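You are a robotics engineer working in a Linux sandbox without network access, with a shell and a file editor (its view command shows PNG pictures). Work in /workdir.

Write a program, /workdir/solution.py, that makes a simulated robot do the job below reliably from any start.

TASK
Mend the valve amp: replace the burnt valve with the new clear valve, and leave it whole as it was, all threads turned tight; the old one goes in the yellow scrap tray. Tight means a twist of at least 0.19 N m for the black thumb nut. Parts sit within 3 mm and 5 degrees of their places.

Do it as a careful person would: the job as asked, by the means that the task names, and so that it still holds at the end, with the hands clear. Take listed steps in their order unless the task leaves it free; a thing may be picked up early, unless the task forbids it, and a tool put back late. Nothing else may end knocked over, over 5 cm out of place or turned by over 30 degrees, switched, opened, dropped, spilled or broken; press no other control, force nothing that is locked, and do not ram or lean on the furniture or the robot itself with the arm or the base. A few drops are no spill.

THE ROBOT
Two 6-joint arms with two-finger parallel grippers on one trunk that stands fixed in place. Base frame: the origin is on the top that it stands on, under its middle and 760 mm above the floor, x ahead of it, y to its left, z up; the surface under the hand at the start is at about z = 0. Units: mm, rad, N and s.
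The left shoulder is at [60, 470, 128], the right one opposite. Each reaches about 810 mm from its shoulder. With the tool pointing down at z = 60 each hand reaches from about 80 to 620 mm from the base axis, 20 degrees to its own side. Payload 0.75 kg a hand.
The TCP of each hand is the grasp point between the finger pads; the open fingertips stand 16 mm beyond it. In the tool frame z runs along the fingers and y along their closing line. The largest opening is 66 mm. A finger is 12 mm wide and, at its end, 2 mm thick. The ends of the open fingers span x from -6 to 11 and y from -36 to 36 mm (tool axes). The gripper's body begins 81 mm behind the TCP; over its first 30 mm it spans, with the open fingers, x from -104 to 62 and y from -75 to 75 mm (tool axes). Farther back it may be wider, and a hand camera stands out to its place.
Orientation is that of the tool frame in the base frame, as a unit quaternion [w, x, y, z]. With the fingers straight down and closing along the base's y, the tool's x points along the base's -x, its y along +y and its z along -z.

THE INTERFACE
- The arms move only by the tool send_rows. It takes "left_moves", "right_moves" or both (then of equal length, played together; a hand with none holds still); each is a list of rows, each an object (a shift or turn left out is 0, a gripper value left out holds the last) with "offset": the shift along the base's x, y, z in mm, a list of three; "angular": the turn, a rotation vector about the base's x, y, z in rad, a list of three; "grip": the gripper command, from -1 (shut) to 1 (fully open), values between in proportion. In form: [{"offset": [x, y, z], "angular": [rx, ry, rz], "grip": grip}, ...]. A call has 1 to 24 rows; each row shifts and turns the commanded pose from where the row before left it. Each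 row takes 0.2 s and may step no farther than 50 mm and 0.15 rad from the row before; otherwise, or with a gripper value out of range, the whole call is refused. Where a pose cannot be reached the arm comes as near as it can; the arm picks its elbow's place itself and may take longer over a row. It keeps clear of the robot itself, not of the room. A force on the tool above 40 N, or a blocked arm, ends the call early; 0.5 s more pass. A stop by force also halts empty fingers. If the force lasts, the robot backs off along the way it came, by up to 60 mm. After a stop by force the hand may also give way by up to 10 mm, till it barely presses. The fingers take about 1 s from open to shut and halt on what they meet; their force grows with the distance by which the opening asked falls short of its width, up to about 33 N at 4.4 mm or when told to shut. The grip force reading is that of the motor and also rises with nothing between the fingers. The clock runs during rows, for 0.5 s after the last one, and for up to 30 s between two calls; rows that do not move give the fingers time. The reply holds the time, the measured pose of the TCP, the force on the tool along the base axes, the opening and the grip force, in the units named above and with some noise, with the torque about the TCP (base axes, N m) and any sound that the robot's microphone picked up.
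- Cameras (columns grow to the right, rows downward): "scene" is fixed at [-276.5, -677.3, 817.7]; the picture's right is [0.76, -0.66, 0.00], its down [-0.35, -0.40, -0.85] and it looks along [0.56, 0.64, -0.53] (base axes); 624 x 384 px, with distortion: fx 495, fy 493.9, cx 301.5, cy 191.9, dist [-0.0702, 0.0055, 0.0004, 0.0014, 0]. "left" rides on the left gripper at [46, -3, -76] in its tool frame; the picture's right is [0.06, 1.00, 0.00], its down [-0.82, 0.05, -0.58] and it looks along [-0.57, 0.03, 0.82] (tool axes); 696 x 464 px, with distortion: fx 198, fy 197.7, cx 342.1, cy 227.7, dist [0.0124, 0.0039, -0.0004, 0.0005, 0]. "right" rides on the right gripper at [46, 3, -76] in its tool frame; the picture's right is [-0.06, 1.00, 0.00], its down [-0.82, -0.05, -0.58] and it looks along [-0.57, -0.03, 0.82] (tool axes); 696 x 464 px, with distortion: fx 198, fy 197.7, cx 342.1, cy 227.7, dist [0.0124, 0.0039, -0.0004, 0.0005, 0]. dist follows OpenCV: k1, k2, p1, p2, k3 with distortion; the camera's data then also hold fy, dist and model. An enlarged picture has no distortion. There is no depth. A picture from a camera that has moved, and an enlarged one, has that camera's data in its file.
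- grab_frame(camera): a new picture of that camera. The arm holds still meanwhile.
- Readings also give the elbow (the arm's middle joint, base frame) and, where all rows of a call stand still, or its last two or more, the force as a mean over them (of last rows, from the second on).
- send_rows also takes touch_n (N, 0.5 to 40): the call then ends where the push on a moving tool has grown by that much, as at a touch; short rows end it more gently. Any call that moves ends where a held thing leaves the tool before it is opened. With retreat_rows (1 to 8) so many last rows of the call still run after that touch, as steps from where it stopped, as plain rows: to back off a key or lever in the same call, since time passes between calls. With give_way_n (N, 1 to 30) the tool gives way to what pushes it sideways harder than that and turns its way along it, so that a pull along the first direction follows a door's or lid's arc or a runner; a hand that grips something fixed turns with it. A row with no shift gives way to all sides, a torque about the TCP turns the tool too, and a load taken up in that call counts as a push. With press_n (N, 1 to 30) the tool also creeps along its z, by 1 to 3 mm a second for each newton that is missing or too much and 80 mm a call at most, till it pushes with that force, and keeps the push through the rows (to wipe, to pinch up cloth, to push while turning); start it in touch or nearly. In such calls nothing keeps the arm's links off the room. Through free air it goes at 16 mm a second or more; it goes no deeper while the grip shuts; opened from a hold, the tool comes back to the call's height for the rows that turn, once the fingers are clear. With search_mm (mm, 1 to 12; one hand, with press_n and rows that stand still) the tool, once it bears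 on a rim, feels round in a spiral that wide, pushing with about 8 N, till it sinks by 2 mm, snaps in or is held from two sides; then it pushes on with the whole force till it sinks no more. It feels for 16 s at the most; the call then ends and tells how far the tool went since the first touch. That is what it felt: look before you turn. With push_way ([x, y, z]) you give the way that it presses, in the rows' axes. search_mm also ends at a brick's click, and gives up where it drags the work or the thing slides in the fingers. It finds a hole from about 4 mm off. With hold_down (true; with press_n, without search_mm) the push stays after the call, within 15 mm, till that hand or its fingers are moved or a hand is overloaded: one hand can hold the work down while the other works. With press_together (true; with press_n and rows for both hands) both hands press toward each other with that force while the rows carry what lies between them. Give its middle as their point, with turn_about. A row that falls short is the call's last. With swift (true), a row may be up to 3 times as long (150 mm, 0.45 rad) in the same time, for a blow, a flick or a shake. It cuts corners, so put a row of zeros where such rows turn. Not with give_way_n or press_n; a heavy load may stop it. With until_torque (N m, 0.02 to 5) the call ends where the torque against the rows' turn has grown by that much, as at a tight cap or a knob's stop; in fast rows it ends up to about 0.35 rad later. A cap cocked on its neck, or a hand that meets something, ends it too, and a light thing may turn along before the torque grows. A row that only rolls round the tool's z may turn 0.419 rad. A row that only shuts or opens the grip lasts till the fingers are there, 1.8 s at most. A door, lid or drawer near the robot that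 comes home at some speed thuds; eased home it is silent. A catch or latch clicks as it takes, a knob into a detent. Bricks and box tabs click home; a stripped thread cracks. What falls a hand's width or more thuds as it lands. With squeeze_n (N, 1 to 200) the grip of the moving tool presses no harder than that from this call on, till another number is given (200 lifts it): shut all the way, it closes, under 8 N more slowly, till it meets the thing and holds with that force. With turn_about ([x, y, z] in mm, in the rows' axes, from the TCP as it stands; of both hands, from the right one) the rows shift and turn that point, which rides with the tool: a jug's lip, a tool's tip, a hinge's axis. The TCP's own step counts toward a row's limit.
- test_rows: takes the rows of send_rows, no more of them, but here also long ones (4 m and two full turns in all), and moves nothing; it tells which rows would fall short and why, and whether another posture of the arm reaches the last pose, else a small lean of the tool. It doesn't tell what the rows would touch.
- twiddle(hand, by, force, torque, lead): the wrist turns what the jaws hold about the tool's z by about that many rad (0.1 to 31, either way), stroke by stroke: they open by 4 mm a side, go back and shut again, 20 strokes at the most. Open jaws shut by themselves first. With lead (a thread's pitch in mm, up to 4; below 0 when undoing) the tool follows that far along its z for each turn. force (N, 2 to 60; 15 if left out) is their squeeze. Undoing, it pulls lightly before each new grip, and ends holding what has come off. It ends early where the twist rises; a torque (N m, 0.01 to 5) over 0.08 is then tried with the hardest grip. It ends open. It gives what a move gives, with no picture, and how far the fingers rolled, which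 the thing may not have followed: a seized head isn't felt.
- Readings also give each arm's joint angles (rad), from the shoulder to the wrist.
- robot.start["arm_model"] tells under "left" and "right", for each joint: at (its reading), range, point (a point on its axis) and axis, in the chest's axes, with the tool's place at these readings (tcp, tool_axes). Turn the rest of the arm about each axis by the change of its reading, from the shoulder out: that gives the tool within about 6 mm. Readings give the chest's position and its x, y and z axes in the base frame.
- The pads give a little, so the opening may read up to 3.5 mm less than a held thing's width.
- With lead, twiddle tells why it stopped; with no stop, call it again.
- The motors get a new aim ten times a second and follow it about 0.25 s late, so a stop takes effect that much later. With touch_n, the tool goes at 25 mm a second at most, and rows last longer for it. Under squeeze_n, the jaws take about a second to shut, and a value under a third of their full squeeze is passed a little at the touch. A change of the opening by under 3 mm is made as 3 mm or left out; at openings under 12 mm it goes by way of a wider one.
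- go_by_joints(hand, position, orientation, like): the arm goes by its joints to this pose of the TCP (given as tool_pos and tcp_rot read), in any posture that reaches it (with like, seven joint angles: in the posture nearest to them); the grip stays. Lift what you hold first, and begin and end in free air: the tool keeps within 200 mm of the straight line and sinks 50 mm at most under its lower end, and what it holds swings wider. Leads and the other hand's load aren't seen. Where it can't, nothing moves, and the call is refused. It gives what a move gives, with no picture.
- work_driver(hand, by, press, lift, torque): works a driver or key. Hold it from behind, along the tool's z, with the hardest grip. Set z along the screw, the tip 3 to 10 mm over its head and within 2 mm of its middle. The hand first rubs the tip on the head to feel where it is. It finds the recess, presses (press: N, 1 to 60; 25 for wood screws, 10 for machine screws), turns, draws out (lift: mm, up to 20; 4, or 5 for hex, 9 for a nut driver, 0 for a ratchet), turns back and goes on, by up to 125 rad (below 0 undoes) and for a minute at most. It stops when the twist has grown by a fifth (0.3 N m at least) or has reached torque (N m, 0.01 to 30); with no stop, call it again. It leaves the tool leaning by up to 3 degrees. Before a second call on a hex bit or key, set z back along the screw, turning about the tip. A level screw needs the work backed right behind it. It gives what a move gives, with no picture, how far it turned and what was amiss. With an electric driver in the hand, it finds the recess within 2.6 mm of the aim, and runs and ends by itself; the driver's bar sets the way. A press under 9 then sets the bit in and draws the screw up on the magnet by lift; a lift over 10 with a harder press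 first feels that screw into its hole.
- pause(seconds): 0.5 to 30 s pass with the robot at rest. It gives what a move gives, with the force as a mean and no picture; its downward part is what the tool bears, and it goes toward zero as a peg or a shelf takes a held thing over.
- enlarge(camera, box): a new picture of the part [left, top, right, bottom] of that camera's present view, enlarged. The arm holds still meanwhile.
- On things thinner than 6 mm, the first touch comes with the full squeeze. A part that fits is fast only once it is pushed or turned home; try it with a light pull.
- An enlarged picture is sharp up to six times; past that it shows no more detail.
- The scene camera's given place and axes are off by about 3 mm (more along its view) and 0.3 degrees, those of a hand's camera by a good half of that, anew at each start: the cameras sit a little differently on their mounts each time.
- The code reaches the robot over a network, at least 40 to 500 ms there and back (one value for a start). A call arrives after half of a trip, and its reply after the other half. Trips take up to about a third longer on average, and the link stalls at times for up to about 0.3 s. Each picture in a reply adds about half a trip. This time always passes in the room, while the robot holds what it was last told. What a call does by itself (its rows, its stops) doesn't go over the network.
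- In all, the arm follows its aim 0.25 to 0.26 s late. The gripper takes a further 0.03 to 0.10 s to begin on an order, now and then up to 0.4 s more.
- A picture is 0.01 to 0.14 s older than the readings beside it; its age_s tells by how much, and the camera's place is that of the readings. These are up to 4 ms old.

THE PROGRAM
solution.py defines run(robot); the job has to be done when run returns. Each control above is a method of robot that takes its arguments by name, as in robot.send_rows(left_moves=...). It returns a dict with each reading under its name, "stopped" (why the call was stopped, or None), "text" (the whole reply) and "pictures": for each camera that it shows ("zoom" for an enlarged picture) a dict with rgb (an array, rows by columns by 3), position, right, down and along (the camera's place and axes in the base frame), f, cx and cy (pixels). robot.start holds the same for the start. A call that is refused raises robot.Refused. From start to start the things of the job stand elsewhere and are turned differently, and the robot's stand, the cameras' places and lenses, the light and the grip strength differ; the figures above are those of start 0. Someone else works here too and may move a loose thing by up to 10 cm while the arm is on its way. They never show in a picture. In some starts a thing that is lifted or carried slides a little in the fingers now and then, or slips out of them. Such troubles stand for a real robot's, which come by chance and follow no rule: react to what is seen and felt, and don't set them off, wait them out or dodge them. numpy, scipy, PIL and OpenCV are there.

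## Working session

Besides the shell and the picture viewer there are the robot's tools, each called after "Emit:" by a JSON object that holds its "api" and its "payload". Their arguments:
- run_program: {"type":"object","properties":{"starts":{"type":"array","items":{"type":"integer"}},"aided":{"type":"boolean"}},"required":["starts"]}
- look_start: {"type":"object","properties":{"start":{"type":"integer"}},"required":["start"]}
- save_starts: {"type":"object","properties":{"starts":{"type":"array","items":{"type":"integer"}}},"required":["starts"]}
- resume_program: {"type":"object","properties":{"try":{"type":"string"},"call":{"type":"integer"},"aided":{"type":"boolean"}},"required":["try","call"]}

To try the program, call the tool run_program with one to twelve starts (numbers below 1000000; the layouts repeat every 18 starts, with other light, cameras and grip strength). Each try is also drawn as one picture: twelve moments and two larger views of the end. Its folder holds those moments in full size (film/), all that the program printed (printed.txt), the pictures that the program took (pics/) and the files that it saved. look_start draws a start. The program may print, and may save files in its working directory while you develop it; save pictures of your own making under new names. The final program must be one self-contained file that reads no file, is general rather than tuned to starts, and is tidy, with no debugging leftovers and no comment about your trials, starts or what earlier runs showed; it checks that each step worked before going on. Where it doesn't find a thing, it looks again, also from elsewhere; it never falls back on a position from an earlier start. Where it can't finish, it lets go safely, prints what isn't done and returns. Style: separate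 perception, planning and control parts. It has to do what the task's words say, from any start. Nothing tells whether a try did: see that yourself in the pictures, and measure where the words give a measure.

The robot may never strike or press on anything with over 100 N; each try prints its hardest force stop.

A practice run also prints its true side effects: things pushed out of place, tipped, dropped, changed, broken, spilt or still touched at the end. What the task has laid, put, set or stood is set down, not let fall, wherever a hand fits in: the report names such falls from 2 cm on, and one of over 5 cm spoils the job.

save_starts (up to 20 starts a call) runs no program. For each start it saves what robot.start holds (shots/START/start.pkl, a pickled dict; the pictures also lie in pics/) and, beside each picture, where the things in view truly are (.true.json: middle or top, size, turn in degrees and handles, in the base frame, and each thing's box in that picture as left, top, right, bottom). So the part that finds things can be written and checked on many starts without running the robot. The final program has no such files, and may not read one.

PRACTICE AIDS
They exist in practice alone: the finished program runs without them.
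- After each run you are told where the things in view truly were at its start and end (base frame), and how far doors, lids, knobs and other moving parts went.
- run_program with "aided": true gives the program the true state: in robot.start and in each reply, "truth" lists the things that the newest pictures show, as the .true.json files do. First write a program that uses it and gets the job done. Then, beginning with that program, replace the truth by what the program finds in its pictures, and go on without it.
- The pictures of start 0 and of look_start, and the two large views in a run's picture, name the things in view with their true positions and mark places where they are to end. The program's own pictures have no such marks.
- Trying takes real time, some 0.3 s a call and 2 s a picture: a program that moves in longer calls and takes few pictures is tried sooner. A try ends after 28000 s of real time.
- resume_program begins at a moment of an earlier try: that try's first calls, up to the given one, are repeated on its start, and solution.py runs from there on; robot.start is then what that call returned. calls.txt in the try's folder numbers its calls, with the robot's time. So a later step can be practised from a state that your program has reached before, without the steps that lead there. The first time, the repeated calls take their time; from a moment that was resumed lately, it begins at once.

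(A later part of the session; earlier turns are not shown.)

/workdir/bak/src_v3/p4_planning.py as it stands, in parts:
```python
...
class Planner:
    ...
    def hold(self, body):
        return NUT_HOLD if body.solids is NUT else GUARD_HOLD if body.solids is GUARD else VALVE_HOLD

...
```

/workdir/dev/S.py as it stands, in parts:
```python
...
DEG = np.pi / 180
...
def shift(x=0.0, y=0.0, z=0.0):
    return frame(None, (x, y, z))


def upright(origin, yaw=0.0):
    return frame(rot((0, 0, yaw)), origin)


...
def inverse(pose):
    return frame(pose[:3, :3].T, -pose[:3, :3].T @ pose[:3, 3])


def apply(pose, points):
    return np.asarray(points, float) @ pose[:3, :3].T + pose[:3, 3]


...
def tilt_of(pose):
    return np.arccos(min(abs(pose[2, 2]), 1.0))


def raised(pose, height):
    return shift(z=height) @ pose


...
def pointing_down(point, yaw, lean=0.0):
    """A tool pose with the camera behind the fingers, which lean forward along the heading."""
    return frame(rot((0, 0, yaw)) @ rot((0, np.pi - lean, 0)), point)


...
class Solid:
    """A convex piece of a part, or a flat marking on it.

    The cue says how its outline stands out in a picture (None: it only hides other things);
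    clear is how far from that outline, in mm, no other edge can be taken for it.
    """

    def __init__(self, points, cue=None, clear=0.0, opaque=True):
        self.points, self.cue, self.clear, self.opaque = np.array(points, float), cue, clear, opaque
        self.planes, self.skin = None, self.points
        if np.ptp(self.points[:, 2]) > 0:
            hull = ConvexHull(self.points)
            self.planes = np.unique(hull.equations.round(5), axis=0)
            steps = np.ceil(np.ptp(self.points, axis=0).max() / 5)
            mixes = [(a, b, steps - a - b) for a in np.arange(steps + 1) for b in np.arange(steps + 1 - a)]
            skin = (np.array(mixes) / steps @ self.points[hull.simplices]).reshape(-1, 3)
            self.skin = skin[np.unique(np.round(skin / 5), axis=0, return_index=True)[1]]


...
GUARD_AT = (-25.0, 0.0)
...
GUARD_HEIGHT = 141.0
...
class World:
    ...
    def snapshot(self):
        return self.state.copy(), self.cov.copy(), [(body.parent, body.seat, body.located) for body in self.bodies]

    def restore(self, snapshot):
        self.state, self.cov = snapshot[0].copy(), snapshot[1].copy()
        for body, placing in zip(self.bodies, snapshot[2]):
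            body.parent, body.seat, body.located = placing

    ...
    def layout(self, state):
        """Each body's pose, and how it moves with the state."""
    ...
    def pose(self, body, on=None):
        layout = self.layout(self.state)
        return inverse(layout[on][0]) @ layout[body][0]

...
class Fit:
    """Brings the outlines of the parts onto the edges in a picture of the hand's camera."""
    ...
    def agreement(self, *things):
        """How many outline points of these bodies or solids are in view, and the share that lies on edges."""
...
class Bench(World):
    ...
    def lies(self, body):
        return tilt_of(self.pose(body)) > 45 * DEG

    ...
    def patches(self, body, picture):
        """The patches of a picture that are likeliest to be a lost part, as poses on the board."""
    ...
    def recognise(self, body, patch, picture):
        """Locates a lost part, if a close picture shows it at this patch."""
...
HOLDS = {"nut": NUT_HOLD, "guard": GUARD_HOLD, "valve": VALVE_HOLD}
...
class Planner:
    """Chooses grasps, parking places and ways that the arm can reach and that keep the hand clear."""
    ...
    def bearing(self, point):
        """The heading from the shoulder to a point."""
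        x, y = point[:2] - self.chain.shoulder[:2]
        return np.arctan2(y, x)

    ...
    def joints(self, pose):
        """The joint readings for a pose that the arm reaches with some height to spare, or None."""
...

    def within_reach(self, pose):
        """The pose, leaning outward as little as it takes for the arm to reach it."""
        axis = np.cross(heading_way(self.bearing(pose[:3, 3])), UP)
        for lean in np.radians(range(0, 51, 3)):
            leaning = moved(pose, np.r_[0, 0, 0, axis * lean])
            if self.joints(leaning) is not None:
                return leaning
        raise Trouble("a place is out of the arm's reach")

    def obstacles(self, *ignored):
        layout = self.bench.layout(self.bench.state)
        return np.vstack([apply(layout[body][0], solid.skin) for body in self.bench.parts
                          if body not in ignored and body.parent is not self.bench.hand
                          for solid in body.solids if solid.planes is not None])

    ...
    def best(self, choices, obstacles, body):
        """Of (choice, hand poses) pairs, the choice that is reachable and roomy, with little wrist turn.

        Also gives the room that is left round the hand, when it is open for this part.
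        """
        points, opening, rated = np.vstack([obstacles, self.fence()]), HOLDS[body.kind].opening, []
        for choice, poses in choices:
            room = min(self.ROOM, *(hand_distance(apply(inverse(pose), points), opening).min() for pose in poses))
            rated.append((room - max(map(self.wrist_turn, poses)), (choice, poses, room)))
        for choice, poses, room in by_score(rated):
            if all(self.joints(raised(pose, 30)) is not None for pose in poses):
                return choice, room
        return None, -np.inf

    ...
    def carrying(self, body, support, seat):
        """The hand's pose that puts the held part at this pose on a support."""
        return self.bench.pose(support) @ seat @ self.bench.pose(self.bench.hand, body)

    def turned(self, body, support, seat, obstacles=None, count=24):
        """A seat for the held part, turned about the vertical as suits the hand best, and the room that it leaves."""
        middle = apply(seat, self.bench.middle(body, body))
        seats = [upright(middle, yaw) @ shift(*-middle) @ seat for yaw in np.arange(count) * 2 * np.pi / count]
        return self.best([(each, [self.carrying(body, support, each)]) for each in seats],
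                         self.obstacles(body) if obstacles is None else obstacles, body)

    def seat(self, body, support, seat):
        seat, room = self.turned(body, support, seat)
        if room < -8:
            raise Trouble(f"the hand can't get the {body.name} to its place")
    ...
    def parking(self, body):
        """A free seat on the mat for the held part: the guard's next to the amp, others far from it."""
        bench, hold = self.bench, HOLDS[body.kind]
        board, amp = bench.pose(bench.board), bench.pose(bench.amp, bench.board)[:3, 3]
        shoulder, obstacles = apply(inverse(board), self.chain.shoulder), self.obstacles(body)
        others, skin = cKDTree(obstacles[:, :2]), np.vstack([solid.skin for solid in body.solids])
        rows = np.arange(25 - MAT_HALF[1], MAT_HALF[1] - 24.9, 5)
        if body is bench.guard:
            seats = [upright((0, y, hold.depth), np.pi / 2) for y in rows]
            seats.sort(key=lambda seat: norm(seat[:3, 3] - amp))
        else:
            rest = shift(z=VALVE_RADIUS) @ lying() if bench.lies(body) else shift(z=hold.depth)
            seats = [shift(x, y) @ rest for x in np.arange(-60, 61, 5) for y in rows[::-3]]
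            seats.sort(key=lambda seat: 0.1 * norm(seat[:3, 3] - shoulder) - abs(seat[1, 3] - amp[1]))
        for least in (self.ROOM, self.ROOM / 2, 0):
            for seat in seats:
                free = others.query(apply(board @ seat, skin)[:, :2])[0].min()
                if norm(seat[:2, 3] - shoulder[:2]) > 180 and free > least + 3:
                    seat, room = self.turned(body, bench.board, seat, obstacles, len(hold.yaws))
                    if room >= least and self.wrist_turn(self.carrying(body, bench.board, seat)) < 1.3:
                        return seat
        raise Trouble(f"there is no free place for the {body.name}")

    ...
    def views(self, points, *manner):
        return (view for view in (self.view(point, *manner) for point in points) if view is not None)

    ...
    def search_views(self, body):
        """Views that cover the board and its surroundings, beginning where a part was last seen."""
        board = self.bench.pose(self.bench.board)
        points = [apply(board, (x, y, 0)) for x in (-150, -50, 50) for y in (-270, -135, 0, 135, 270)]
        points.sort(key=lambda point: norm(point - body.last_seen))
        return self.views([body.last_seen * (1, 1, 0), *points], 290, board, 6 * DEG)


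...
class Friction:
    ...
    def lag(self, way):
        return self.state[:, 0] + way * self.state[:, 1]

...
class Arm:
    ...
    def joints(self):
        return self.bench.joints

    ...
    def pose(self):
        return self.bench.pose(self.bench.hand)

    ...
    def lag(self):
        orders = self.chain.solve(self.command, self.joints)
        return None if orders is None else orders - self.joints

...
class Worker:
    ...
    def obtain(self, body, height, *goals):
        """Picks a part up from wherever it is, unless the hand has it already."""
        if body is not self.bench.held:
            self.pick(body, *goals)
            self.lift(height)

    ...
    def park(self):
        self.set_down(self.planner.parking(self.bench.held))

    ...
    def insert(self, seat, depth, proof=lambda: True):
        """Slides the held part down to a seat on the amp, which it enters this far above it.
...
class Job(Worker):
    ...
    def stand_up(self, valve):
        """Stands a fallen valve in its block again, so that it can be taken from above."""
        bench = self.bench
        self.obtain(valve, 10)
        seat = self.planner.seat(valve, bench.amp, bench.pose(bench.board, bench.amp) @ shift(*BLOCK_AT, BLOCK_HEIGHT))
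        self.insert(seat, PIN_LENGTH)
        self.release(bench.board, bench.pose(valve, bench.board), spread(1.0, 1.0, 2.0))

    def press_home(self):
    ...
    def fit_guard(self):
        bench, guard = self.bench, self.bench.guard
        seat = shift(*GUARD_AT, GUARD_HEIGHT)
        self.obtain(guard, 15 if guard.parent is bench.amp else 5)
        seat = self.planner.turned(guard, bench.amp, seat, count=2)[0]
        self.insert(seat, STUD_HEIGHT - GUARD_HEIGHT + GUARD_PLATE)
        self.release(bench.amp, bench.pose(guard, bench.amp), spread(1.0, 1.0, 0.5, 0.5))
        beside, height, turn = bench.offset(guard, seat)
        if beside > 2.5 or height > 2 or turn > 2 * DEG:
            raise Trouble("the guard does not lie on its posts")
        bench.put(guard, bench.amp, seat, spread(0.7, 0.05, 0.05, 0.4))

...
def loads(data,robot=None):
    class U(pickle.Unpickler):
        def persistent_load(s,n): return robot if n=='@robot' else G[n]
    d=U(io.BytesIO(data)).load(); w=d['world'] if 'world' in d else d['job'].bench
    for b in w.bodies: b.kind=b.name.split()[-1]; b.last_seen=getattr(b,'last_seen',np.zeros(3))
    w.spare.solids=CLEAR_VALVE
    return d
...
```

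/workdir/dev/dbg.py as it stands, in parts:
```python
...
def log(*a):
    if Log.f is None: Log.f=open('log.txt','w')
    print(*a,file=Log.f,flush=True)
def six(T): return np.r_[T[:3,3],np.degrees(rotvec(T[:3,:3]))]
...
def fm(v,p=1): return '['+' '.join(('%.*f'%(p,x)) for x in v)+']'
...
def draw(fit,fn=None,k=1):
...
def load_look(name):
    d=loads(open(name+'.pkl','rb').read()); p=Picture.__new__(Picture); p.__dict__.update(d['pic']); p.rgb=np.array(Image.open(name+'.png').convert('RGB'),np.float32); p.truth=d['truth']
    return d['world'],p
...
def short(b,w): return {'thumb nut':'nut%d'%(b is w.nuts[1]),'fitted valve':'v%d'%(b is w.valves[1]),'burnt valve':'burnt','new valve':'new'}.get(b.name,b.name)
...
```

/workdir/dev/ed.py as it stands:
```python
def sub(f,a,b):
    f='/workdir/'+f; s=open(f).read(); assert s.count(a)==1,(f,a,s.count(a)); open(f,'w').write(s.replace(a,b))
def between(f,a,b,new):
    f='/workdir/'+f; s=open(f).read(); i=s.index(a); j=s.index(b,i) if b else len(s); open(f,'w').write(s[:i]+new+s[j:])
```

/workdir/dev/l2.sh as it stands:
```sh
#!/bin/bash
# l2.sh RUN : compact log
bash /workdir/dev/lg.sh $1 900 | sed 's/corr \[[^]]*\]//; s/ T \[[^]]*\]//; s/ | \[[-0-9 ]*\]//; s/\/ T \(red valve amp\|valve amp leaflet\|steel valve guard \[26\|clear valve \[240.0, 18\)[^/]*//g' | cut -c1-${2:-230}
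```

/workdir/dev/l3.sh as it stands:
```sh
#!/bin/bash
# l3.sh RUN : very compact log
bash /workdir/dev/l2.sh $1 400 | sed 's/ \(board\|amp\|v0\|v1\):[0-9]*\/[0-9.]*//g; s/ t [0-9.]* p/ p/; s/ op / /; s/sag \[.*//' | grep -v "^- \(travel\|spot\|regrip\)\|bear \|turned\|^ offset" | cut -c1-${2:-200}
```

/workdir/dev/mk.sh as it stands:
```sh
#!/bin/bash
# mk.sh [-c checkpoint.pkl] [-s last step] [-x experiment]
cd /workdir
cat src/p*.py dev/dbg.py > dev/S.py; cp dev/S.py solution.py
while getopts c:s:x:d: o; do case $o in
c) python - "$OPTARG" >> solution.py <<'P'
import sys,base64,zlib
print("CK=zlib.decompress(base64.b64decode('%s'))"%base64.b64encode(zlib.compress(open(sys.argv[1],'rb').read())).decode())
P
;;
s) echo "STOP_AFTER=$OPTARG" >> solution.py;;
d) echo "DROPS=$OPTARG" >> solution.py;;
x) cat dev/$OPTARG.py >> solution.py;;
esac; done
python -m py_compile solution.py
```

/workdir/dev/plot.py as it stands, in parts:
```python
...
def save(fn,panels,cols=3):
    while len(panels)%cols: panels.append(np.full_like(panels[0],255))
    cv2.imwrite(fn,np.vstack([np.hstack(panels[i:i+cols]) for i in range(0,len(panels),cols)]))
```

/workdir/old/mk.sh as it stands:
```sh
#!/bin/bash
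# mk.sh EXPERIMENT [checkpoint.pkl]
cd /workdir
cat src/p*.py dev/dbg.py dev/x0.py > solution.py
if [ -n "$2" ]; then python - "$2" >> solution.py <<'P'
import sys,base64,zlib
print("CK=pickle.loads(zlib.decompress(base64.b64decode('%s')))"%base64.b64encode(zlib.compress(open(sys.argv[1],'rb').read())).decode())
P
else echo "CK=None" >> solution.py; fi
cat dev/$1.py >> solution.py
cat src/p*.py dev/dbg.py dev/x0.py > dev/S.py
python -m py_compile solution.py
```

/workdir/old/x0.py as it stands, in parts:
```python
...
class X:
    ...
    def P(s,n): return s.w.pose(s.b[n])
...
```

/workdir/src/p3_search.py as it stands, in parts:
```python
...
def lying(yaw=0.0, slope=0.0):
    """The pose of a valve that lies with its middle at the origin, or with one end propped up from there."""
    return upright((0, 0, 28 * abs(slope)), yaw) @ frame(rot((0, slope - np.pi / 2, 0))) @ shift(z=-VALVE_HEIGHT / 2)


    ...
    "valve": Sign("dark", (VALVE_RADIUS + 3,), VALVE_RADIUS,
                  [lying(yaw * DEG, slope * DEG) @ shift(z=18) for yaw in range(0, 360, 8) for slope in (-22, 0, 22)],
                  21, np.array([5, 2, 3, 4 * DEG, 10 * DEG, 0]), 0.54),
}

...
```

```bash
cd /workdir && bash dev/mk.sh && cat > dev/t23.py <<'E'
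import sys; sys.path.insert(0,'/workdir/dev')
from S import *
d=loads(open('runs/039_start115/ck199.pkl','rb').read()); job=d['job']; P=job.planner; B=job.bench
for name,p,lean in [('nutpark',(233,418,30),0),('nutpark2',(275,420,30),0),('guardpark',(265,345,29),0),('stud0',(240,58,171),0),('stud1',(240,242,171),0),('socket',(240,114,125),0),('spare',(220,-35,77),0),('tray',(309,-82,50),20),('fall',(190,30,33),40),('fall0',(190,30,33),0),('fall-',(190,30,33),-40),('near',(170,150,33),0),('near',(170,300,20),0)]:
    p=np.array(p,float); j=P.joints(pointing_down(p,P.bearing(p),lean*DEG)); print(name,j)
print(P.chain.limits)
E
python dev/t23.py
```

```text
nutpark [ 0.29 -0.33  2.63  0.03  0.86 -0.01]
nutpark2 [ 0.23 -0.19  2.51  0.03  0.85 -0.01]
guardpark [ 0.55 -0.13  2.44  0.03  0.85 -0.01]
stud0 [ 1.16  0.32  1.33  0.03  1.52 -0.01]
stud1 [ 0.9  -0.2   1.98  0.03  1.38 -0.01]
socket [ 1.1   0.18  1.68  0.03  1.3  -0.01]
spare [ 1.27  0.68  1.06  0.03  1.43 -0.01]
tray [ 1.15  0.74  1.07  0.03  1.   -0.01]
fall [ 1.29  0.24  2.16  0.04  0.07 -0.02]
fall0 [ 1.29  0.48  1.55  0.03  1.13 -0.01]
fall- None
near [ 1.24  0.14  2.08  0.03  0.94 -0.01]
near [ 1.   -0.22  2.58  0.03  0.8  -0.01]
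[[-3.05  3.05]
 [-1.82  1.22]
 [ 0.03  3.11]
 [-3.05  3.05]
 [-1.83  2.2 ]
 [-3.05  3.05]]
```

```bash
cd /workdir && cat > /tmp/e1.py <<'E'
import sys; sys.path.insert(0,'/workdir/dev')
from ed import *
f='src/p4_planning.py'
sub(f,'''    def within_reach(self, pose):''','''    def workable(self, pose):
        """Whether the arm gets well over a pose, with its wrist bent enough to make fine moves."""
        joints = self.joints(raised(pose, 30))
        return joints is not None and joints[4] > 0.55

    def within_reach(self, pose):''')
sub(f,'''            if all(self.joints(raised(pose, 30)) is not None for pose in poses):''','''            if all(map(self.workable, poses)):''')
sub(f,'''    def turned(self, body, support, seat, obstacles=None, count=24):
        """A seat for the held part, turned about the vertical as suits the hand best, and the room that it leaves."""
        middle = apply(seat, self.bench.middle(body, body))
        seats = [upright(middle, yaw) @ shift(*-middle) @ seat for yaw in np.arange(count) * 2 * np.pi / count]
        return self.best([(each, [self.carrying(body, support, each)]) for each in seats],
                         self.obstacles(body) if obstacles is None else obstacles, body)

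    def seat(self, body, support, seat):
        seat, room = self.turned(body, support, seat)
''','''    def turned(self, body, support, seat, obstacles, *later):
        """A seat for the held part, turned about the vertical as suits the present grip and any later ones best.

        Also gives the room that it leaves the hand.
        """
        middle, base = apply(seat, self.bench.middle(body, body)), self.bench.pose(support)
        grips, yaws = [self.bench.pose(self.bench.hand, body), *later], HOLDS[body.kind].yaws
        seats = [upright(middle, yaw) @ shift(*-middle) @ seat for yaw in yaws - yaws[0]]
        return self.best([(each, [base @ each @ grip for grip in grips]) for each in seats], obstacles, body)

    def seat(self, body, support, seat):
        seat, room = self.turned(body, support, seat, self.obstacles(body))
''')
sub(f,'''        for least in (self.ROOM, self.ROOM / 2, 0):''','''        later = self.grips(body)[0][:1] if bench.lies(body) else []
        for least in (self.ROOM, self.ROOM / 2, 0):''')
sub(f,'''seat, obstacles, len(hold.yaws))''','''seat, obstacles, *later)''')
sub(f,'''        points = [apply(board, (x, y, 0)) for x in (-150, -50, 50) for y in (-270, -135, 0, 135, 270)]
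        points.sort(key=lambda point: norm(point - body.last_seen))
        return self.views([body.last_seen * (1, 1, 0), *points], 290, board, 6 * DEG)''','''        grid = [(x, y, 0) for x in (-150, -50, 50) for y in (-270, -135, 0, 135, 270)]
        first = np.clip(apply(inverse(board), body.last_seen), grid[0], grid[-1])
        grid.sort(key=lambda point: norm(point - first))
        return self.views(apply(board, [first, *grid]), 290, board, 6 * DEG)''')
f='src/p6_job.py'
sub(f,'''        self.obtain(valve, 10)
        seat = self.planner.seat(valve, bench.amp, bench.pose(bench.board''','''        self.obtain(valve, 10)
        if tilt_of(bench.pose(valve, bench.hand)) > 60 * DEG:
            self.park()
            self.obtain(valve, 10)
        seat = self.planner.seat(valve, bench.amp, bench.pose(bench.board''')
sub(f,'''self.planner.turned(guard, bench.amp, seat, count=2)[0]''','''self.planner.seat(guard, bench.amp, seat)''')
sub('src/p2_parts.py','''    clear is how far from that outline, in mm, no other edge can be taken for it.
''','''    clear is how far from that outline, in mm, no other edge can be taken for it.
    Only an opaque solid hides what lies behind it.
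''')
E
python /tmp/e1.py && bash dev/mk.sh && cat > dev/t24.py <<'E'
import sys; sys.path.insert(0,'/workdir/dev')
from S import *
import glob
# room for the guard's seat
for f in sorted(glob.glob('runs/039_start115/L2[3-6]?.pkl')):
    w,p=load_look(f[:-4])
    if w.held is w.guard:
        P=Planner(w); s,r=P.turned(w.guard,w.amp,shift(*GUARD_AT,GUARD_HEIGHT),P.obstacles(w.guard)); print(f,six(s),r)
E
python dev/t24.py; grep -n "TEST\|def dropping" dev/dbg.py | head; bash dev/mk.sh -c runs/039_start115/ck199.pkl -s 7 -d "{7:('mid',0.1)}"
```

```text
runs/039_start115/L248.pkl [-25.   0. 141.   0.   0.   0.] 12.0
runs/039_start115/L252.pkl [-25.   0. 141.   0.   0.   0.] 12.0
runs/039_start115/L254.pkl [-25.   0. 141.   0.   0.   0.] 12.0
runs/039_start115/L263.pkl [-25.   0. 141.   0.   0.   0.] 12.0
109:    def dropping(s,*corners):
112:            kind,amount=DROPS.pop(Log.step); arm=s.arm; log('** TEST',kind,amount)
```

Emit:
{"api": "resume_program", "payload": {"try": "039_start115", "call": 199, "aided": true}}

```text
start 115: the program ran to its end; ended at 551 s after 144 calls; force stops 0; side effects: none; picture: runs/041_start115/film.png
truly, at the start (base frame, mm): red valve amp middle [258.0, 150.0, 88.0], turned -90.0 degrees; steel valve guard middle [240.0, 150.0, 146.0], turned -90.0 degrees; clear valve middle [240.0, 186.0, 103.0], turned -90.0 degrees; clear valve middle [220.0, -35.0, 54.0], turned -90.0 degrees; black thumb nut middle [240.0, 242.0, 158.0], turned -90.0 degrees; black thumb nut middle [240.0, 58.0, 158.0], turned -90.0 degrees; burnt valve middle [240.0, 114.0, 103.0], turned -90.0 degrees; amp scrap top [309.0, -82.0, 15.0], turned -90.0 degrees; valve amp leaflet middle [464.0, 356.0, 133.0], turned -90.0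 degrees; music box lid middle [268.0, -630.0, 80.0], turned to -0.0 degrees (shut 0.0, open 100.0); coffee mill crank middle [490.0, -383.0, 101.0], turned to 0.0 degrees (shut 0.0, open 360.0); coffee bean jar middle [470.0, -470.0, 50.0], turned -90.0 degrees; music box crank middle [280.0, -657.0, 40.0], turned to 0.0 degrees (shut 0.0, open 360.0); music box middle [270.0, -630.0, 38.0], turned -90.0 degrees; coffee pot middle [270.0, -263.0, 45.0], turned 90.0 degrees; tea glass middle [450.0, -620.0, 43.0], turned 90.0 degrees
truly, at the end (base frame, mm): red valve amp middle [258.0, 150.0, 88.0], turned -90.0 degrees; steel valve guard middle [265.0, 344.0, 18.0], turned 0.0 degrees; clear valve middle [240.0, 186.0, 103.0], turned -90.0 degrees; clear valve middle [219.0, 4.0, 53.0], turned -72.0 degrees; black thumb nut middle [269.0, 421.0, 17.0], turned -105.0 degrees; black thumb nut middle [231.0, 419.0, 17.0], turned -93.0 degrees; burnt valve middle [313.0, -78.0, 31.0], turned 158.0 degrees; amp scrap top [309.0, -82.0, 15.0], turned -90.0 degrees; yellow scrap tray middle [309.0, -82.0, 22.0], turned -90.0 degrees; repair work board middle [265.0, 150.0, 13.0], turned -90.0 degrees; music box lid middle [268.0, -630.0, 80.0], turned to -0.0 degrees (shut 0.0, open 100.0); coffee mill crank middle [490.0, -383.0, 101.0], turned to 0.0 degrees (shut 0.0, open 360.0); soda bottle middle [520.0, -60.0, 98.0], turned 90.0 degrees; coffee bean jar middle [470.0, -470.0, 50.0], turned -90.0 degrees; coffee pot middle [270.0, -263.0, 45.0], turned 90.0 degrees; music box crank middle [280.0, -657.0, 40.0], turned to 0.0 degrees (shut 0.0, open 360.0)
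truly, parts that move: music box lid turns from 0 (shut) to 100 (open) degrees: -0 at the start, -0 to -0 on the way, -0 at the end; coffee mill crank turns from 0 (shut) to 360 (open) degrees: 0 at the start, 0 to 0 on the way, 0 at the end; music box crank turns from 0 (shut) to 360 (open) degrees: 0 at the start, 0 to 0 on the way, 0 at the end; soda stand head slides from 0 (shut) to 150 (open) mm: 0 at the start, 0 to 0 on the way, 0 at the end; soda siphon stand gas button slides from 0 (shut) to 6 (open) mm: -0 at the start, -0 to -0 on the way, -0 at the end
Trouble: the new valve has left the fingers.
Trouble: the new valve is nowhere to be seen.
Trouble: the new valve is not where it should be.
n.py", line 1405, in rise
    return self.send([{"offset": [0.0, 0.0, float(height / count)]}] * count, **options) if count else True
           ~~~~~~~~~^^^^^^^^^^^^^^^^^^^^^^^^^^^^^^^^^^^^^^^^^^^^^^^^^^^^^^^^^^^^^^^^^^^^
  File "solution.py", line 2025, in g
    r=f(s,*a,**k); report(s,m,r,*a); return r
                   ~~~~~~^^^^^^^^^^
  File "solution.py", line 2045, in <lambda>
    after(Arm,'send',lambda a,m,r,*k: log('      lag',fm(a.lag()*1e3,0)))
                                                         ~~~~~~~^~~~
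TypeError: unsupported operand type(s) for *: 'NoneType' and 'float'
```

```bash
cd /workdir && bash dev/l3.sh 041_start115 170 | sed -n '18,200p'
```

```text
- insert
** TEST mid 0.1
#212 6r [0.1 24.6 134.9] -0.01 p [223.2 -16.1 251.5] J6 -0.079 F [3.7 -9.6 4.0] 27.4 33.1
#213 1r [0.0 0.0 0.0] 0.00 g41 p [223.9 -17.5 249.7] J6 -0.079 F [1.9 -5.8 4.0] 41.4 0.1 {'heard': 'thud'}
#214 pause p [223.9 -17.5 249.7] J6 -0.079 F [2.1 -5.6 3.0] 41.4 0.0 
#215 1r [0.0 0.0 0.0] 0.00 g0 p [223.7 -16.3 251.9] J6 -0.080 F [1.0 -4.6 3.0] 0.0 17.2
!! TROUBLE Trouble the new valve has left the fingers
- retreat
#216 1r [0.0 0.0 0.0] 0.00 g16 p [223.5 -16.2 252.7] J6 -0.080 F [0.7 -1.3 0.9] 15.8 0.1
#217 go_by_joints p [223.7 -16.9 247.8] J6 -0.079 F [-0.2 -0.8 2.3] 15.8 0.0 
- survey
#218 1r [0.0 0.0 0.0] 0.00 g66 p [223.8 -17.6 244.0] J6 -0.079 F [0.5 -3.1 2.5] 65.5 0.1
#219 2r [1.0 0.6 6.7] 0.00 p [223.8 -19.5 239.4] J6 -0.079 F [1.8 -7.7 2.7] 65.5 0.1
#220 3r [0.0 0.0 0.0] 1.08 p [223.7 -18.8 240.4] J6 0.997 F [1.7 -5.0 1.5] 65.5 0.1
#221 9r [19.6 181.4 82.6] 0.21 p [245.1 160.5 332.6] J6 1.011 F [2.1 -4.6 2.8] 65.5 0.0
 discover True [272.8 155.0 12.3 0.0 0.0 0.8] [0.0 -0.1 -0.0 0.0 0.0 0.0] [-0.2 -0.1 0.3 -1.8 -1.5 0.8]
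== STEP 7 plug in the new valve call 222
#223 look guard:181/1.00 nut0:32/0.94 nut1:33/0.85 | hand [-19.8 6.3 319.6 -0.7 -0.5 -0.1] 
 not shown new 74/0.08
 patches new ['[321 -94 28]', '[271 -19 28]', '[214 11 28]', '[231 -16 28]']
 not shown new 73/0.37
 not shown new 73/0.40
 not shown new 66/0.39
#229 7r [-44.3 -144.2 -45.0] 0.01 p [200.2 22.3 287.9] J6 1.246 F [-1.6 8.1 -5.0] 65.5 0.0
#230 look guard:145/0.98 nut0:33/0.97 nut1:34/0.94 | hand [-66.3 -133.0 275.7 -0.3 -5.1 -0.2] 
 not shown new 89/0.20
 patches new ['[292 104 78]', '[234 -9 28]', '[194 16 28]', '[311 -77 28]']
 not shown new 61/0.36
 not shown new 94/0.40
 not shown new 99/0.28
 not shown new 70/0.44
#236 4r [51.5 0.5 0.9] 0.01 p [249.7 21.2 288.7] J6 1.159 F [-2.2 6.9 -5.1] 65.5 0.1
#237 look guard:159/0.96 nut0:31/0.97 nut1:30/0.97 | hand [-16.4 -133.9 278.0 -0.1 -15.0 0.3] 
 not shown new 84/0.07
 patches new ['[254 11 28]', '[231 -17 28]', '[321 -79 28]', '[216 26 28]']
 not shown new 101/0.33
 not shown new 106/0.39
 not shown new 101/0.45
 not shown new 75/0.36
#243 6r [-129.5 8.2 6.1] -0.01 p [123.1 26.1 289.9] J6 1.412 F [1.7 -8.2 4.1] 65.5 0.0
#244 look guard:35/0.97 nut0:9/0.89 | hand [-143.7 -129.5 277.0 0.7 -0.1 -0.0] 
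 not shown new 89/0.12
 patches new ['[216 11 28]', '[234 -17 28]', '[324 -92 28]', '[289 96 78]']
 not shown new 87/0.43
 not shown new 89/0.43
 not shown new 32/0.28
#250 8r [99.6 128.9 -1.7] 0.00 p [222.1 156.0 292.7] J6 1.068 F [1.8 -4.9 1.8] 65.5 0.1
#251 look guard:153/1.00 nut0:33/0.88 nut1:34/0.82 | hand [-42.5 2.0 279.8 -0.8 -0.2 -0.2] 
 not shown new 84/0.11
 patches new ['[311 -82 28]', '[261 -14 28]', '[216 11 28]', '[229 -19 28]']
 not shown new 35/0.49
 not shown new 86/0.30
 not shown new 72/0.40
 not shown new 82/0.33
#257 6r [102.9 -2.5 -4.3] 0.00 p [322.5 156.7 290.2] J6 0.859 F [-4.6 4.2 -3.2] 65.5 0.0
#258 look guard:183/0.98 nut0:33/0.94 nut1:34/0.88 | hand [58.0 3.1 277.3 0.3 0.0 0.2] 
 not shown new 49/0.12
 patches new ['[319 -97 28]', '[244 11 28]', '[441 273 17]', '[231 -19 28]']
 not shown new 20/0.40
 not shown new 84/0.20
 not shown new 38/0.37
#264 9r [-203.9 4.3 1.6] 0.00 p [123.5 157.7 292.9] J6 1.344 F [1.2 -3.1 2.3] 65.5 0.0
#265 look guard:30/0.83 | hand [-141.5 2.8 279.8 -0.7 0.2 0.1] 
 not shown new 7/0.00
 patches new ['[204 36 28]', '[292 116 78]', '[204 3 28]', '[491 88 17]']
 not shown new 11/0.64
 not shown new 57/0.35
 not shown new 18/0.50
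 not shown new 54/0.22
#271 8r [96.6 133.8 -3.7] -0.00 p [217.8 291.4 291.9] J6 0.820 F [1.8 -3.1 2.0] 65.5 0.1
#272 look guard:197/0.99 nut0:33/0.76 nut1:33/0.94 | hand [-45.5 139.5 278.8 0.3 0.2 0.2] 
 not shown new 72/0.06
 patches new ['[319 -107 28]', '[191 -19 28]', '[231 -29 28]', '[306 -77 28]']
 not shown new 64/0.25
 not shown new 48/0.33
#278 6r [108.1 -6.4 -0.7] -0.00 p [322.5 288.1 288.9] J6 0.583 F [-3.4 2.0 -3.1] 65.5 0.0
#279 look guard:185/0.99 nut0:33/0.88 nut1:34/0.97 | hand [58.8 136.8 275.9 0.3 -0.0 -0.0] 
 not shown new 16/0.06
 patches new ['[319 -97 28]', '[271 -17 28]', '[264 -49 28]', '[444 256 17]']
 not shown new 71/0.35
 not shown new 52/0.25
 not shown new 83/0.33
#285 9r [-206.4 8.1 -0.4] 0.00 p [121.1 296.1 292.0] J6 1.196 F [1.8 -2.3 2.8] 65.5 0.0
#286 look guard:196/0.64 nut0:16/0.81 nut1:32/0.78 | hand [-142.0 142.0 278.7 -0.3 -0.4 -0.1] 
 not shown new 24/0.04
 patches new ['[211 -2 28]', '[287 211 78]', '[506 101 17]', '[266 426 28]']
 not shown new 41/0.34
 not shown new 46/0.30
 not shown new 35/0.43
#292 8r [108.7 123.8 1.4] -0.00 p [224.6 420.3 290.9] J6 0.258 F [-1.8 -1.6 -2.8] 65.5 0.0
#293 look guard:194/1.00 nut0:32/0.91 nut1:33/0.91 | hand [-39.1 271.9 277.8 0.2 -0.3 0.1] 
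 not shown new 14/0.07
 patches new ['[297 131 78]', '[229 -14 28]', '[311 -74 28]', '[296 -12 28]']
 not shown new 26/0.54
 not shown new 36/0.42
#299 6r [97.2 1.5 -0.3] -0.00 p [322.7 421.8 288.9] J6 0.152 F [-2.8 -0.1 -2.7] 65.5 0.2
#300 look guard:174/1.00 nut0:32/0.91 nut1:36/1.00 | hand [58.4 272.9 275.7 0.1 0.2 -0.1] 
 not shown new 0/0.00
 patches new ['[234 268 28]', '[486 451 17]', '[274 443 28]', '[449 353 17]']
 not shown new 50/0.42
 not shown new 84/0.36
 not shown new 106/0.25
 not shown new 90/0.36
#306 9r [-211.0 3.9 -3.4] -0.00 p [114.8 426.0 290.7] J6 0.583 F [1.6 1.1 2.2] 65.5 0.1
#307 look guard:191/0.68 nut0:33/0.97 nut1:33/0.97 | hand [-147.5 276.3 277.2 -0.7 -0.7 0.2] 
 not shown new 27/0.15
 patches new ['[229 -17 28]', '[206 8 28]', '[479 231 17]', '[454 316 17]']
 not shown new 38/0.34
 not shown new 44/0.48
 not shown new 62/0.35
!! TROUBLE Trouble the new valve is nowhere to be seen
- retreat
#313 1r [0.0 0.0 0.0] 0.00 g66 p [114.8 426.0 290.6] J6 0.583 F [1.6 0.5 2.4] 65.5 0.1
#314 go_by_joints p [114.5 426.3 289.9] J6 0.583 F [-0.3 -1.0 2.0] 65.5 0.0 
- survey
#315 1r [0.0 0.0 0.0] 0.00 g66 p [114.5 426.3 289.9] J6 0.583 F [0.3 -1.1 2.6] 65.5 0.0
#316 12r [132.5 -274.6 40.0] -0.00 p [248.0 152.5 323.8] J6 1.012 F [-2.5 4.9 -3.7] 65.5 0.1
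 discover True [272.9 154.9 12.4 0.0 0.0 0.8] [0.2 -0.3 -0.0 0.0 0.0 0.0] [-0.2 -0.1 0.2 -1.9 -1.4 0.8]
== STEP 7 plug in the new valve call 317
#318 look guard:181/1.00 nut0:32/0.94 nut1:33/0.85 | hand [-16.9 -1.7 310.6 1.0 0.4 -0.2] 
 not shown new 80/0.06
 patches new ['[317 -84 28]', '[259 -16 28]', '[212 11 28]', '[184 124 28]']
 not shown new 77/0.38
 not shown new 75/0.48
 not shown new 21/0.29
#324 10r [-147.5 -165.0 -36.4] 0.00 p [99.7 -13.7 286.8] J6 1.426 F [0.9 6.9 -3.3] 65.5 0.0
#325 look guard:158/0.73 nut0:33/0.79 nut1:34/0.79 | hand [-167.6 -169.0 276.6 0.1 -24.5 -0.3] 
 not shown new 95/0.13
 patches new ['[231 -7 28]', '[206 38 28]', '[287 103 79]', '[186 176 28]']
 not shown new 74/0.34
 not shown new 71/0.42
 not shown new 84/0.42
#331 6r [103.3 37.6 2.8] 0.00 p [204.3 22.6 283.7] J6 1.251 F [-2.0 3.9 -2.7] 65.5 0.1
#332 look guard:139/0.99 nut0:34/0.97 nut1:34/1.00 | hand [-62.0 -132.7 271.6 0.8 -4.9 0.6] 
 not shown new 90/0.16
 patches new ['[206 13 28]', '[231 -17 28]', '[261 -39 28]', '[311 -77 28]']
 not shown new 104/0.32
 confirm True [231.7 -18.1 35.1 -44.9 -48.7 -78.1] mid [229.7 11.4 51.8] / T clear valve [219.0, 4.0, 53.0] -72.0 50 / T burnt valve [313.0, -78.0, 31.0] 158.0 92
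- stand_up
- reach
#336 2r [-0.3 1.2 1.3] 0.01 p [205.0 21.6 284.5] J6 1.250 F [0.7 -4.0 1.7] 65.5 0.1
#337 4r [0.0 0.0 0.0] -1.54 p [204.7 22.3 282.8] J6 -0.272 F [0.2 -0.8 -1.5] 65.5 0.0
#338 9r [18.3 -2.5 -162.3] 0.04 p [219.0 24.1 127.9] J6 -0.290 F [-2.7 9.1 -2.1] 65.5 0.0
#339 1r [0.0 0.0 0.0] 0.00 g46 p [219.3 23.7 127.8] J6 -0.290 F [-3.0 9.8 -2.0] 45.7 0.0
#340 look new:65/0.38 | hand [-47.4 -131.1 114.3 25.8 -0.3 -87.1] 
#341 look new:225/0.53 | hand [-47.5 -130.8 114.3 25.8 -0.3 -87.2] 
 not shown new 225/0.53
!! TROUBLE Trouble the new valve is not where it should be
- retreat
#342 1r [0.0 0.0 0.0] 0.00 g62 p [219.7 22.6 128.6] J6 -0.290 F [1.6 -5.7 1.2] 61.6 0.0
#343 8r [0.0 0.0 77.4] 0.00 p [220.1 24.7 151.0] J6 -0.309 F [-0.1 1.2 -0.4] 61.6 0.1 {'left hand out of reach, approached as far as the arm can': 'row 4 (row 4: joint 5 
Traceback (most recent call last):
 File "solution.py", line 2085, in run
 else: plain_run(spy)
 ~~~~~~~~~^^^^^
 File "solution.py", line 1940, in run
 if not job.attempt(step):
 ~~~~~~~~~~~^^^^^^
 File "solution.py", line 1680, in attempt
 self.retreat()
 ~~~~~~~~~~~~^^
 File "solution.py", line 2025, in g
 r=f(s,*a,**k); report(s,m,r,*a); return r
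 File "solution.py", line 1510, in retreat
 arm.rise(max(self.planner.transit_height() - arm.pose[2, 3], 0))
 ~~~~~~~~^^^^^^^^^^^^^^^^^^^^^^^^^^^^^^^^^^^^^^^^^^^^^^^^^^^^^^^^
 File "solution.py", line 1405, in rise
 return self.send([{"offset": [0.0, 0.0, float(height / count)]}] * count, **options) if count else True
 ~~~~~~~~~^^^^^^^^^^^^^^^^^^^^^^^^^^^^^^^^^^^^^^^^^^^^^^^^^^^^^^^^^^^^^^^^^^^^
 File "solution.py", line 2025, in g
 r=f(s,*a,**k); report(s,m,r,*a); return r
 ~~~~~~^^^^^^^^^^
 File "solution.py", line 2045, in <lambda>
 after(Arm,'send',lambda a,m,r,*k: log(' lag',fm(a.lag()*1e3,0)))
 ~~~~~~~^~~~
TypeError: unsupported operand type(s) for *: 'NoneType' and 'float'

cpu 139.225236791
```

View /workdir/runs/041_start115/film.png

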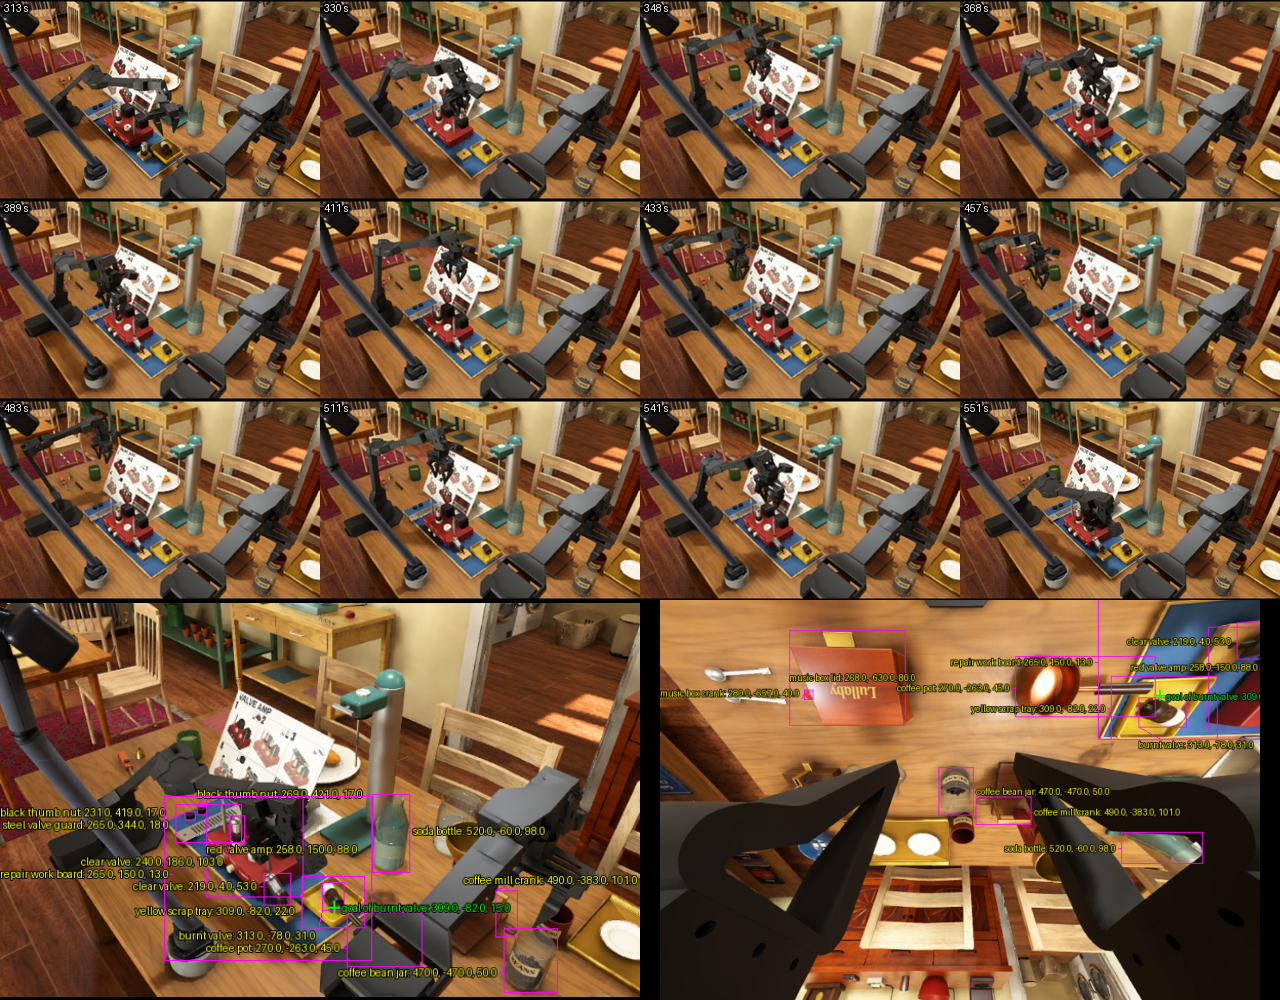

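```bash
cd /workdir && cat > /tmp/e1.py <<'E'
import sys; sys.path.insert(0,'/workdir/dev')
from ed import *
sub('dev/dbg.py',"lambda a,m,r,*k: log('      lag'","lambda a,m,r,*k: a.lag() is None or log('      lag'")
sub('src/p3_search.py','''                  [lying(yaw * DEG, slope * DEG) @ shift(z=18) for yaw in range(0, 360, 8) for slope in (-22, 0, 22)],
''','''                  [lying(yaw * DEG, slope * DEG) @ shift(z=18)
                   for yaw in range(0, 360, 8) for slope in (-22, 0, 22, 42)],
''')
sub('src/p3_search.py','28 * abs(slope)','31 * abs(slope)')
E
python /tmp/e1.py; bash dev/mk.sh; cat dev/t19.py; ls runs/041_start115 | grep "s.pkl" | head -30
```

```text
import sys,glob; sys.path.insert(0,'dev'); from S import *
from t11 import zoomed
shows=Fit.shows; last={}
def sh(f,b,*a): last['a']=f.agreement(b); last['f']=draw(f); last['m']=apply(f.world.layout(f.state)[b][0],(0,0,34*(b.solids is VALVE))); return shows(f,b,*a)
Fit.shows=sh; ims=[]
for f in sorted(glob.glob(sys.argv[1]))[int(sys.argv[2])::2]:
    w,p=load_look(f[:-4]); lost=[b for b in w.bodies if b.solids and not b.located]; b=lost[-1] if lost[-1] is w.spare else lost[0]
    b.last_seen=w.middle(b); out=[]
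    T=[np.array(t['centre']) for t in p.truth or [] if b.name.split()[-1] in t['name'] and 'centre' in t and 'amp' not in t['name'] and t['centre'][2]<100 and ('guard' in t['name'])==(b is w.guard) and ('burnt' in t['name'])==('burnt' in b.name)]
    for patch in w.patches(b,p):
        pt=(w.pose(w.board)@patch)[:3,3]; snap=w.snapshot(); r=w.recognise(b,patch,zoomed(w,p,pt)); d=min(norm(t-last['m']) for t in T); w.restore(snap)
        out.append('%s%s%d/%.2f'%('OK '*r,'TRUE(%d) '%d if d<25 else '',*last['a']))
        if r or d<25: ims.append(last['f'][132:332,248:448])
    print(f[5:-4],short(b,w),' | '.join(out),flush=True)
ims+=[0*ims[0]]*(-len(ims)%7); Image.fromarray(np.vstack([np.hstack(ims[i:i+7]) for i in range(0,len(ims),7)])).save('/tmp/m%s.png'%sys.argv[2])
L224s.pkl
L231s.pkl
L238s.pkl
L245s.pkl
L252s.pkl
L259s.pkl
L266s.pkl
L273s.pkl
L280s.pkl
L287s.pkl
L294s.pkl
L301s.pkl
L308s.pkl
L319s.pkl
L326s.pkl
L333s.pkl
```

```bash
cd /workdir && cat > dev/t25.py <<'E'
import sys,glob; sys.path.insert(0,'dev'); from S import *
# replay recognise on the real close-ups of a search
shows=Fit.shows; last={}
def sh(f,b,*a): last['a']=f.agreement(b); last['f']=draw(f); last['m']=apply(f.world.layout(f.state)[b][0],(0,0,34*(b.kind=='valve'))); return shows(f,b,*a)
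Fit.shows=sh; ims=[]
for f in sorted(glob.glob('runs/%s/L*s.pkl'%sys.argv[1]))[:int(sys.argv[2])]:
    w,p=load_look(f[:-4]); lost=[b for b in w.bodies if b.solids and not b.located]; b=lost[-1] if lost[-1] is w.spare else lost[0]
    n=int(f[-8:-5]); out=[]
    for k,patch in enumerate(w.patches(b,p)):
        try: _,z=load_look(f[:-8]+'%03dc'%(n+1+k))
        except OSError: continue
        snap=w.snapshot(); r=w.recognise(b,patch,z); w.restore(snap)
        out.append('%s%s %d/%.2f'%('OK '*r,fm(last['m'],0),*last['a']))
        if r: ims.append(last['f'][132:332,248:448])
    print(f[5:-4],short(b,w),' | '.join(out),flush=True)
ims+=[0*ims[0]]*(-len(ims)%6); Image.fromarray(np.vstack([np.hstack(ims[i:i+6]) for i in range(0,len(ims),6)])).save('/tmp/m.png')
E
python dev/t25.py 041_start115 7
```

```text
041_start115/L224s new [329 -68 30] 70/0.59 | [311 -24 34] 74/0.32 | OK [235 17 61] 77/0.74 | [232 15 61] 77/0.74
041_start115/L231s new [279 88 114] 89/0.51 | OK [228 12 60] 113/0.58 | [224 3 33] 98/0.32 | [312 -45 63] 85/0.38
041_start115/L238s new [239 33 31] 70/0.30 | OK [234 15 60] 114/0.77 | [337 -48 32] 92/0.38 | [236 23 46] 75/0.37
041_start115/L245s new OK [227 12 61] 97/0.62 | [227 12 61] 95/0.52 | [329 -68 28] 71/0.66 | [272 98 113] 76/0.42
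041_start115/L252s new OK [307 -48 63] 42/0.57 | [269 13 62] 70/0.34 | OK [229 14 61] 87/0.76 | OK [229 14 61] 87/0.79
041_start115/L259s new [326 -69 31] 81/0.54 | [230 15 63] 45/0.80 | [405 258 23] 97/0.37 | [229 14 63] 45/0.78
041_start115/L266s new [239 22 47] 14/0.50 | [269 105 114] 81/0.40 | [211 15 63] 23/0.43 | [458 79 16] 54/0.22
```

```bash
cd /workdir && bash dev/mk.sh -c runs/039_start115/ck199.pkl -s 7 -d "{7:('mid',0.1)}"
```

```text
(no output)
```

Emit:
{"api": "resume_program", "payload": {"try": "039_start115", "call": 199, "aided": true}}

```text
start 115: the program ran to its end; ended at 482 s after 127 calls; force stops 0; side effects: none; picture: runs/042_start115/film.png
truly, at the start (base frame, mm): red valve amp middle [258.0, 150.0, 88.0], turned -90.0 degrees; steel valve guard middle [240.0, 150.0, 146.0], turned -90.0 degrees; clear valve middle [240.0, 186.0, 103.0], turned -90.0 degrees; clear valve middle [220.0, -35.0, 54.0], turned -90.0 degrees; black thumb nut middle [240.0, 242.0, 158.0], turned -90.0 degrees; black thumb nut middle [240.0, 58.0, 158.0], turned -90.0 degrees; burnt valve middle [240.0, 114.0, 103.0], turned -90.0 degrees; amp scrap top [309.0, -82.0, 15.0], turned -90.0 degrees; valve amp leaflet middle [464.0, 356.0, 133.0], turned -90.0 degrees; music box lid middle [268.0, -630.0, 80.0], turned to -0.0 degrees (shut 0.0, open 100.0); coffee mill crank middle [490.0, -383.0, 101.0], turned to 0.0 degrees (shut 0.0, open 360.0); coffee bean jar middle [470.0, -470.0, 50.0], turned -90.0 degrees; music box crank middle [280.0, -657.0, 40.0], turned to 0.0 degrees (shut 0.0, open 360.0); music box middle [270.0, -630.0, 38.0], turned -90.0 degrees; coffee pot middle [270.0, -263.0, 45.0], turned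 90.0 degrees; tea glass middle [450.0, -620.0, 43.0], turned 90.0 degrees
truly, at the end (base frame, mm): red valve amp middle [258.0, 150.0, 88.0], turned -90.0 degrees; steel valve guard middle [265.0, 344.0, 18.0], turned 0.0 degrees; clear valve middle [240.0, 186.0, 103.0], turned -90.0 degrees; clear valve middle [240.0, 114.0, 103.0], turned -22.0 degrees; black thumb nut middle [269.0, 421.0, 17.0], turned -105.0 degrees; black thumb nut middle [231.0, 419.0, 17.0], turned -93.0 degrees; burnt valve middle [313.0, -78.0, 31.0], turned 158.0 degrees; amp scrap top [309.0, -82.0, 15.0], turned -90.0 degrees; repair work board middle [265.0, 150.0, 13.0], turned -90.0 degrees; yellow scrap tray middle [309.0, -82.0, 22.0], turned -90.0 degrees; music box lid middle [268.0, -630.0, 80.0], turned to -0.0 degrees (shut 0.0, open 100.0); coffee mill crank middle [490.0, -383.0, 101.0], turned to 0.0 degrees (shut 0.0, open 360.0); coffee bean jar middle [470.0, -470.0, 50.0], turned -90.0 degrees; valve amp leaflet middle [464.0, 356.0, 133.0], turned -90.0 degrees; music box crank middle [280.0, -657.0, 40.0], turned to 0.0 degrees (shut 0.0, open 360.0); music box middle [270.0, -630.0, 38.0], turned -90.0 degrees
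truly, parts that move: music box lid turns from 0 (shut) to 100 (open) degrees: -0 at the start, -0 to -0 on the way, -0 at the end; coffee mill crank turns from 0 (shut) to 360 (open) degrees: 0 at the start, 0 to 0 on the way, 0 at the end; music box crank turns from 0 (shut) to 360 (open) degrees: 0 at the start, 0 to 0 on the way, 0 at the end; soda stand head slides from 0 (shut) to 150 (open) mm: 0 at the start, 0 to 0 on the way, 0 at the end; soda siphon stand gas button slides from 0 (shut) to 6 (open) mm: -0 at the start, -0 to -0 on the way, -0 at the end
Trouble: the new valve has left the fingers.
Trouble: the new valve is not where it should be.
```

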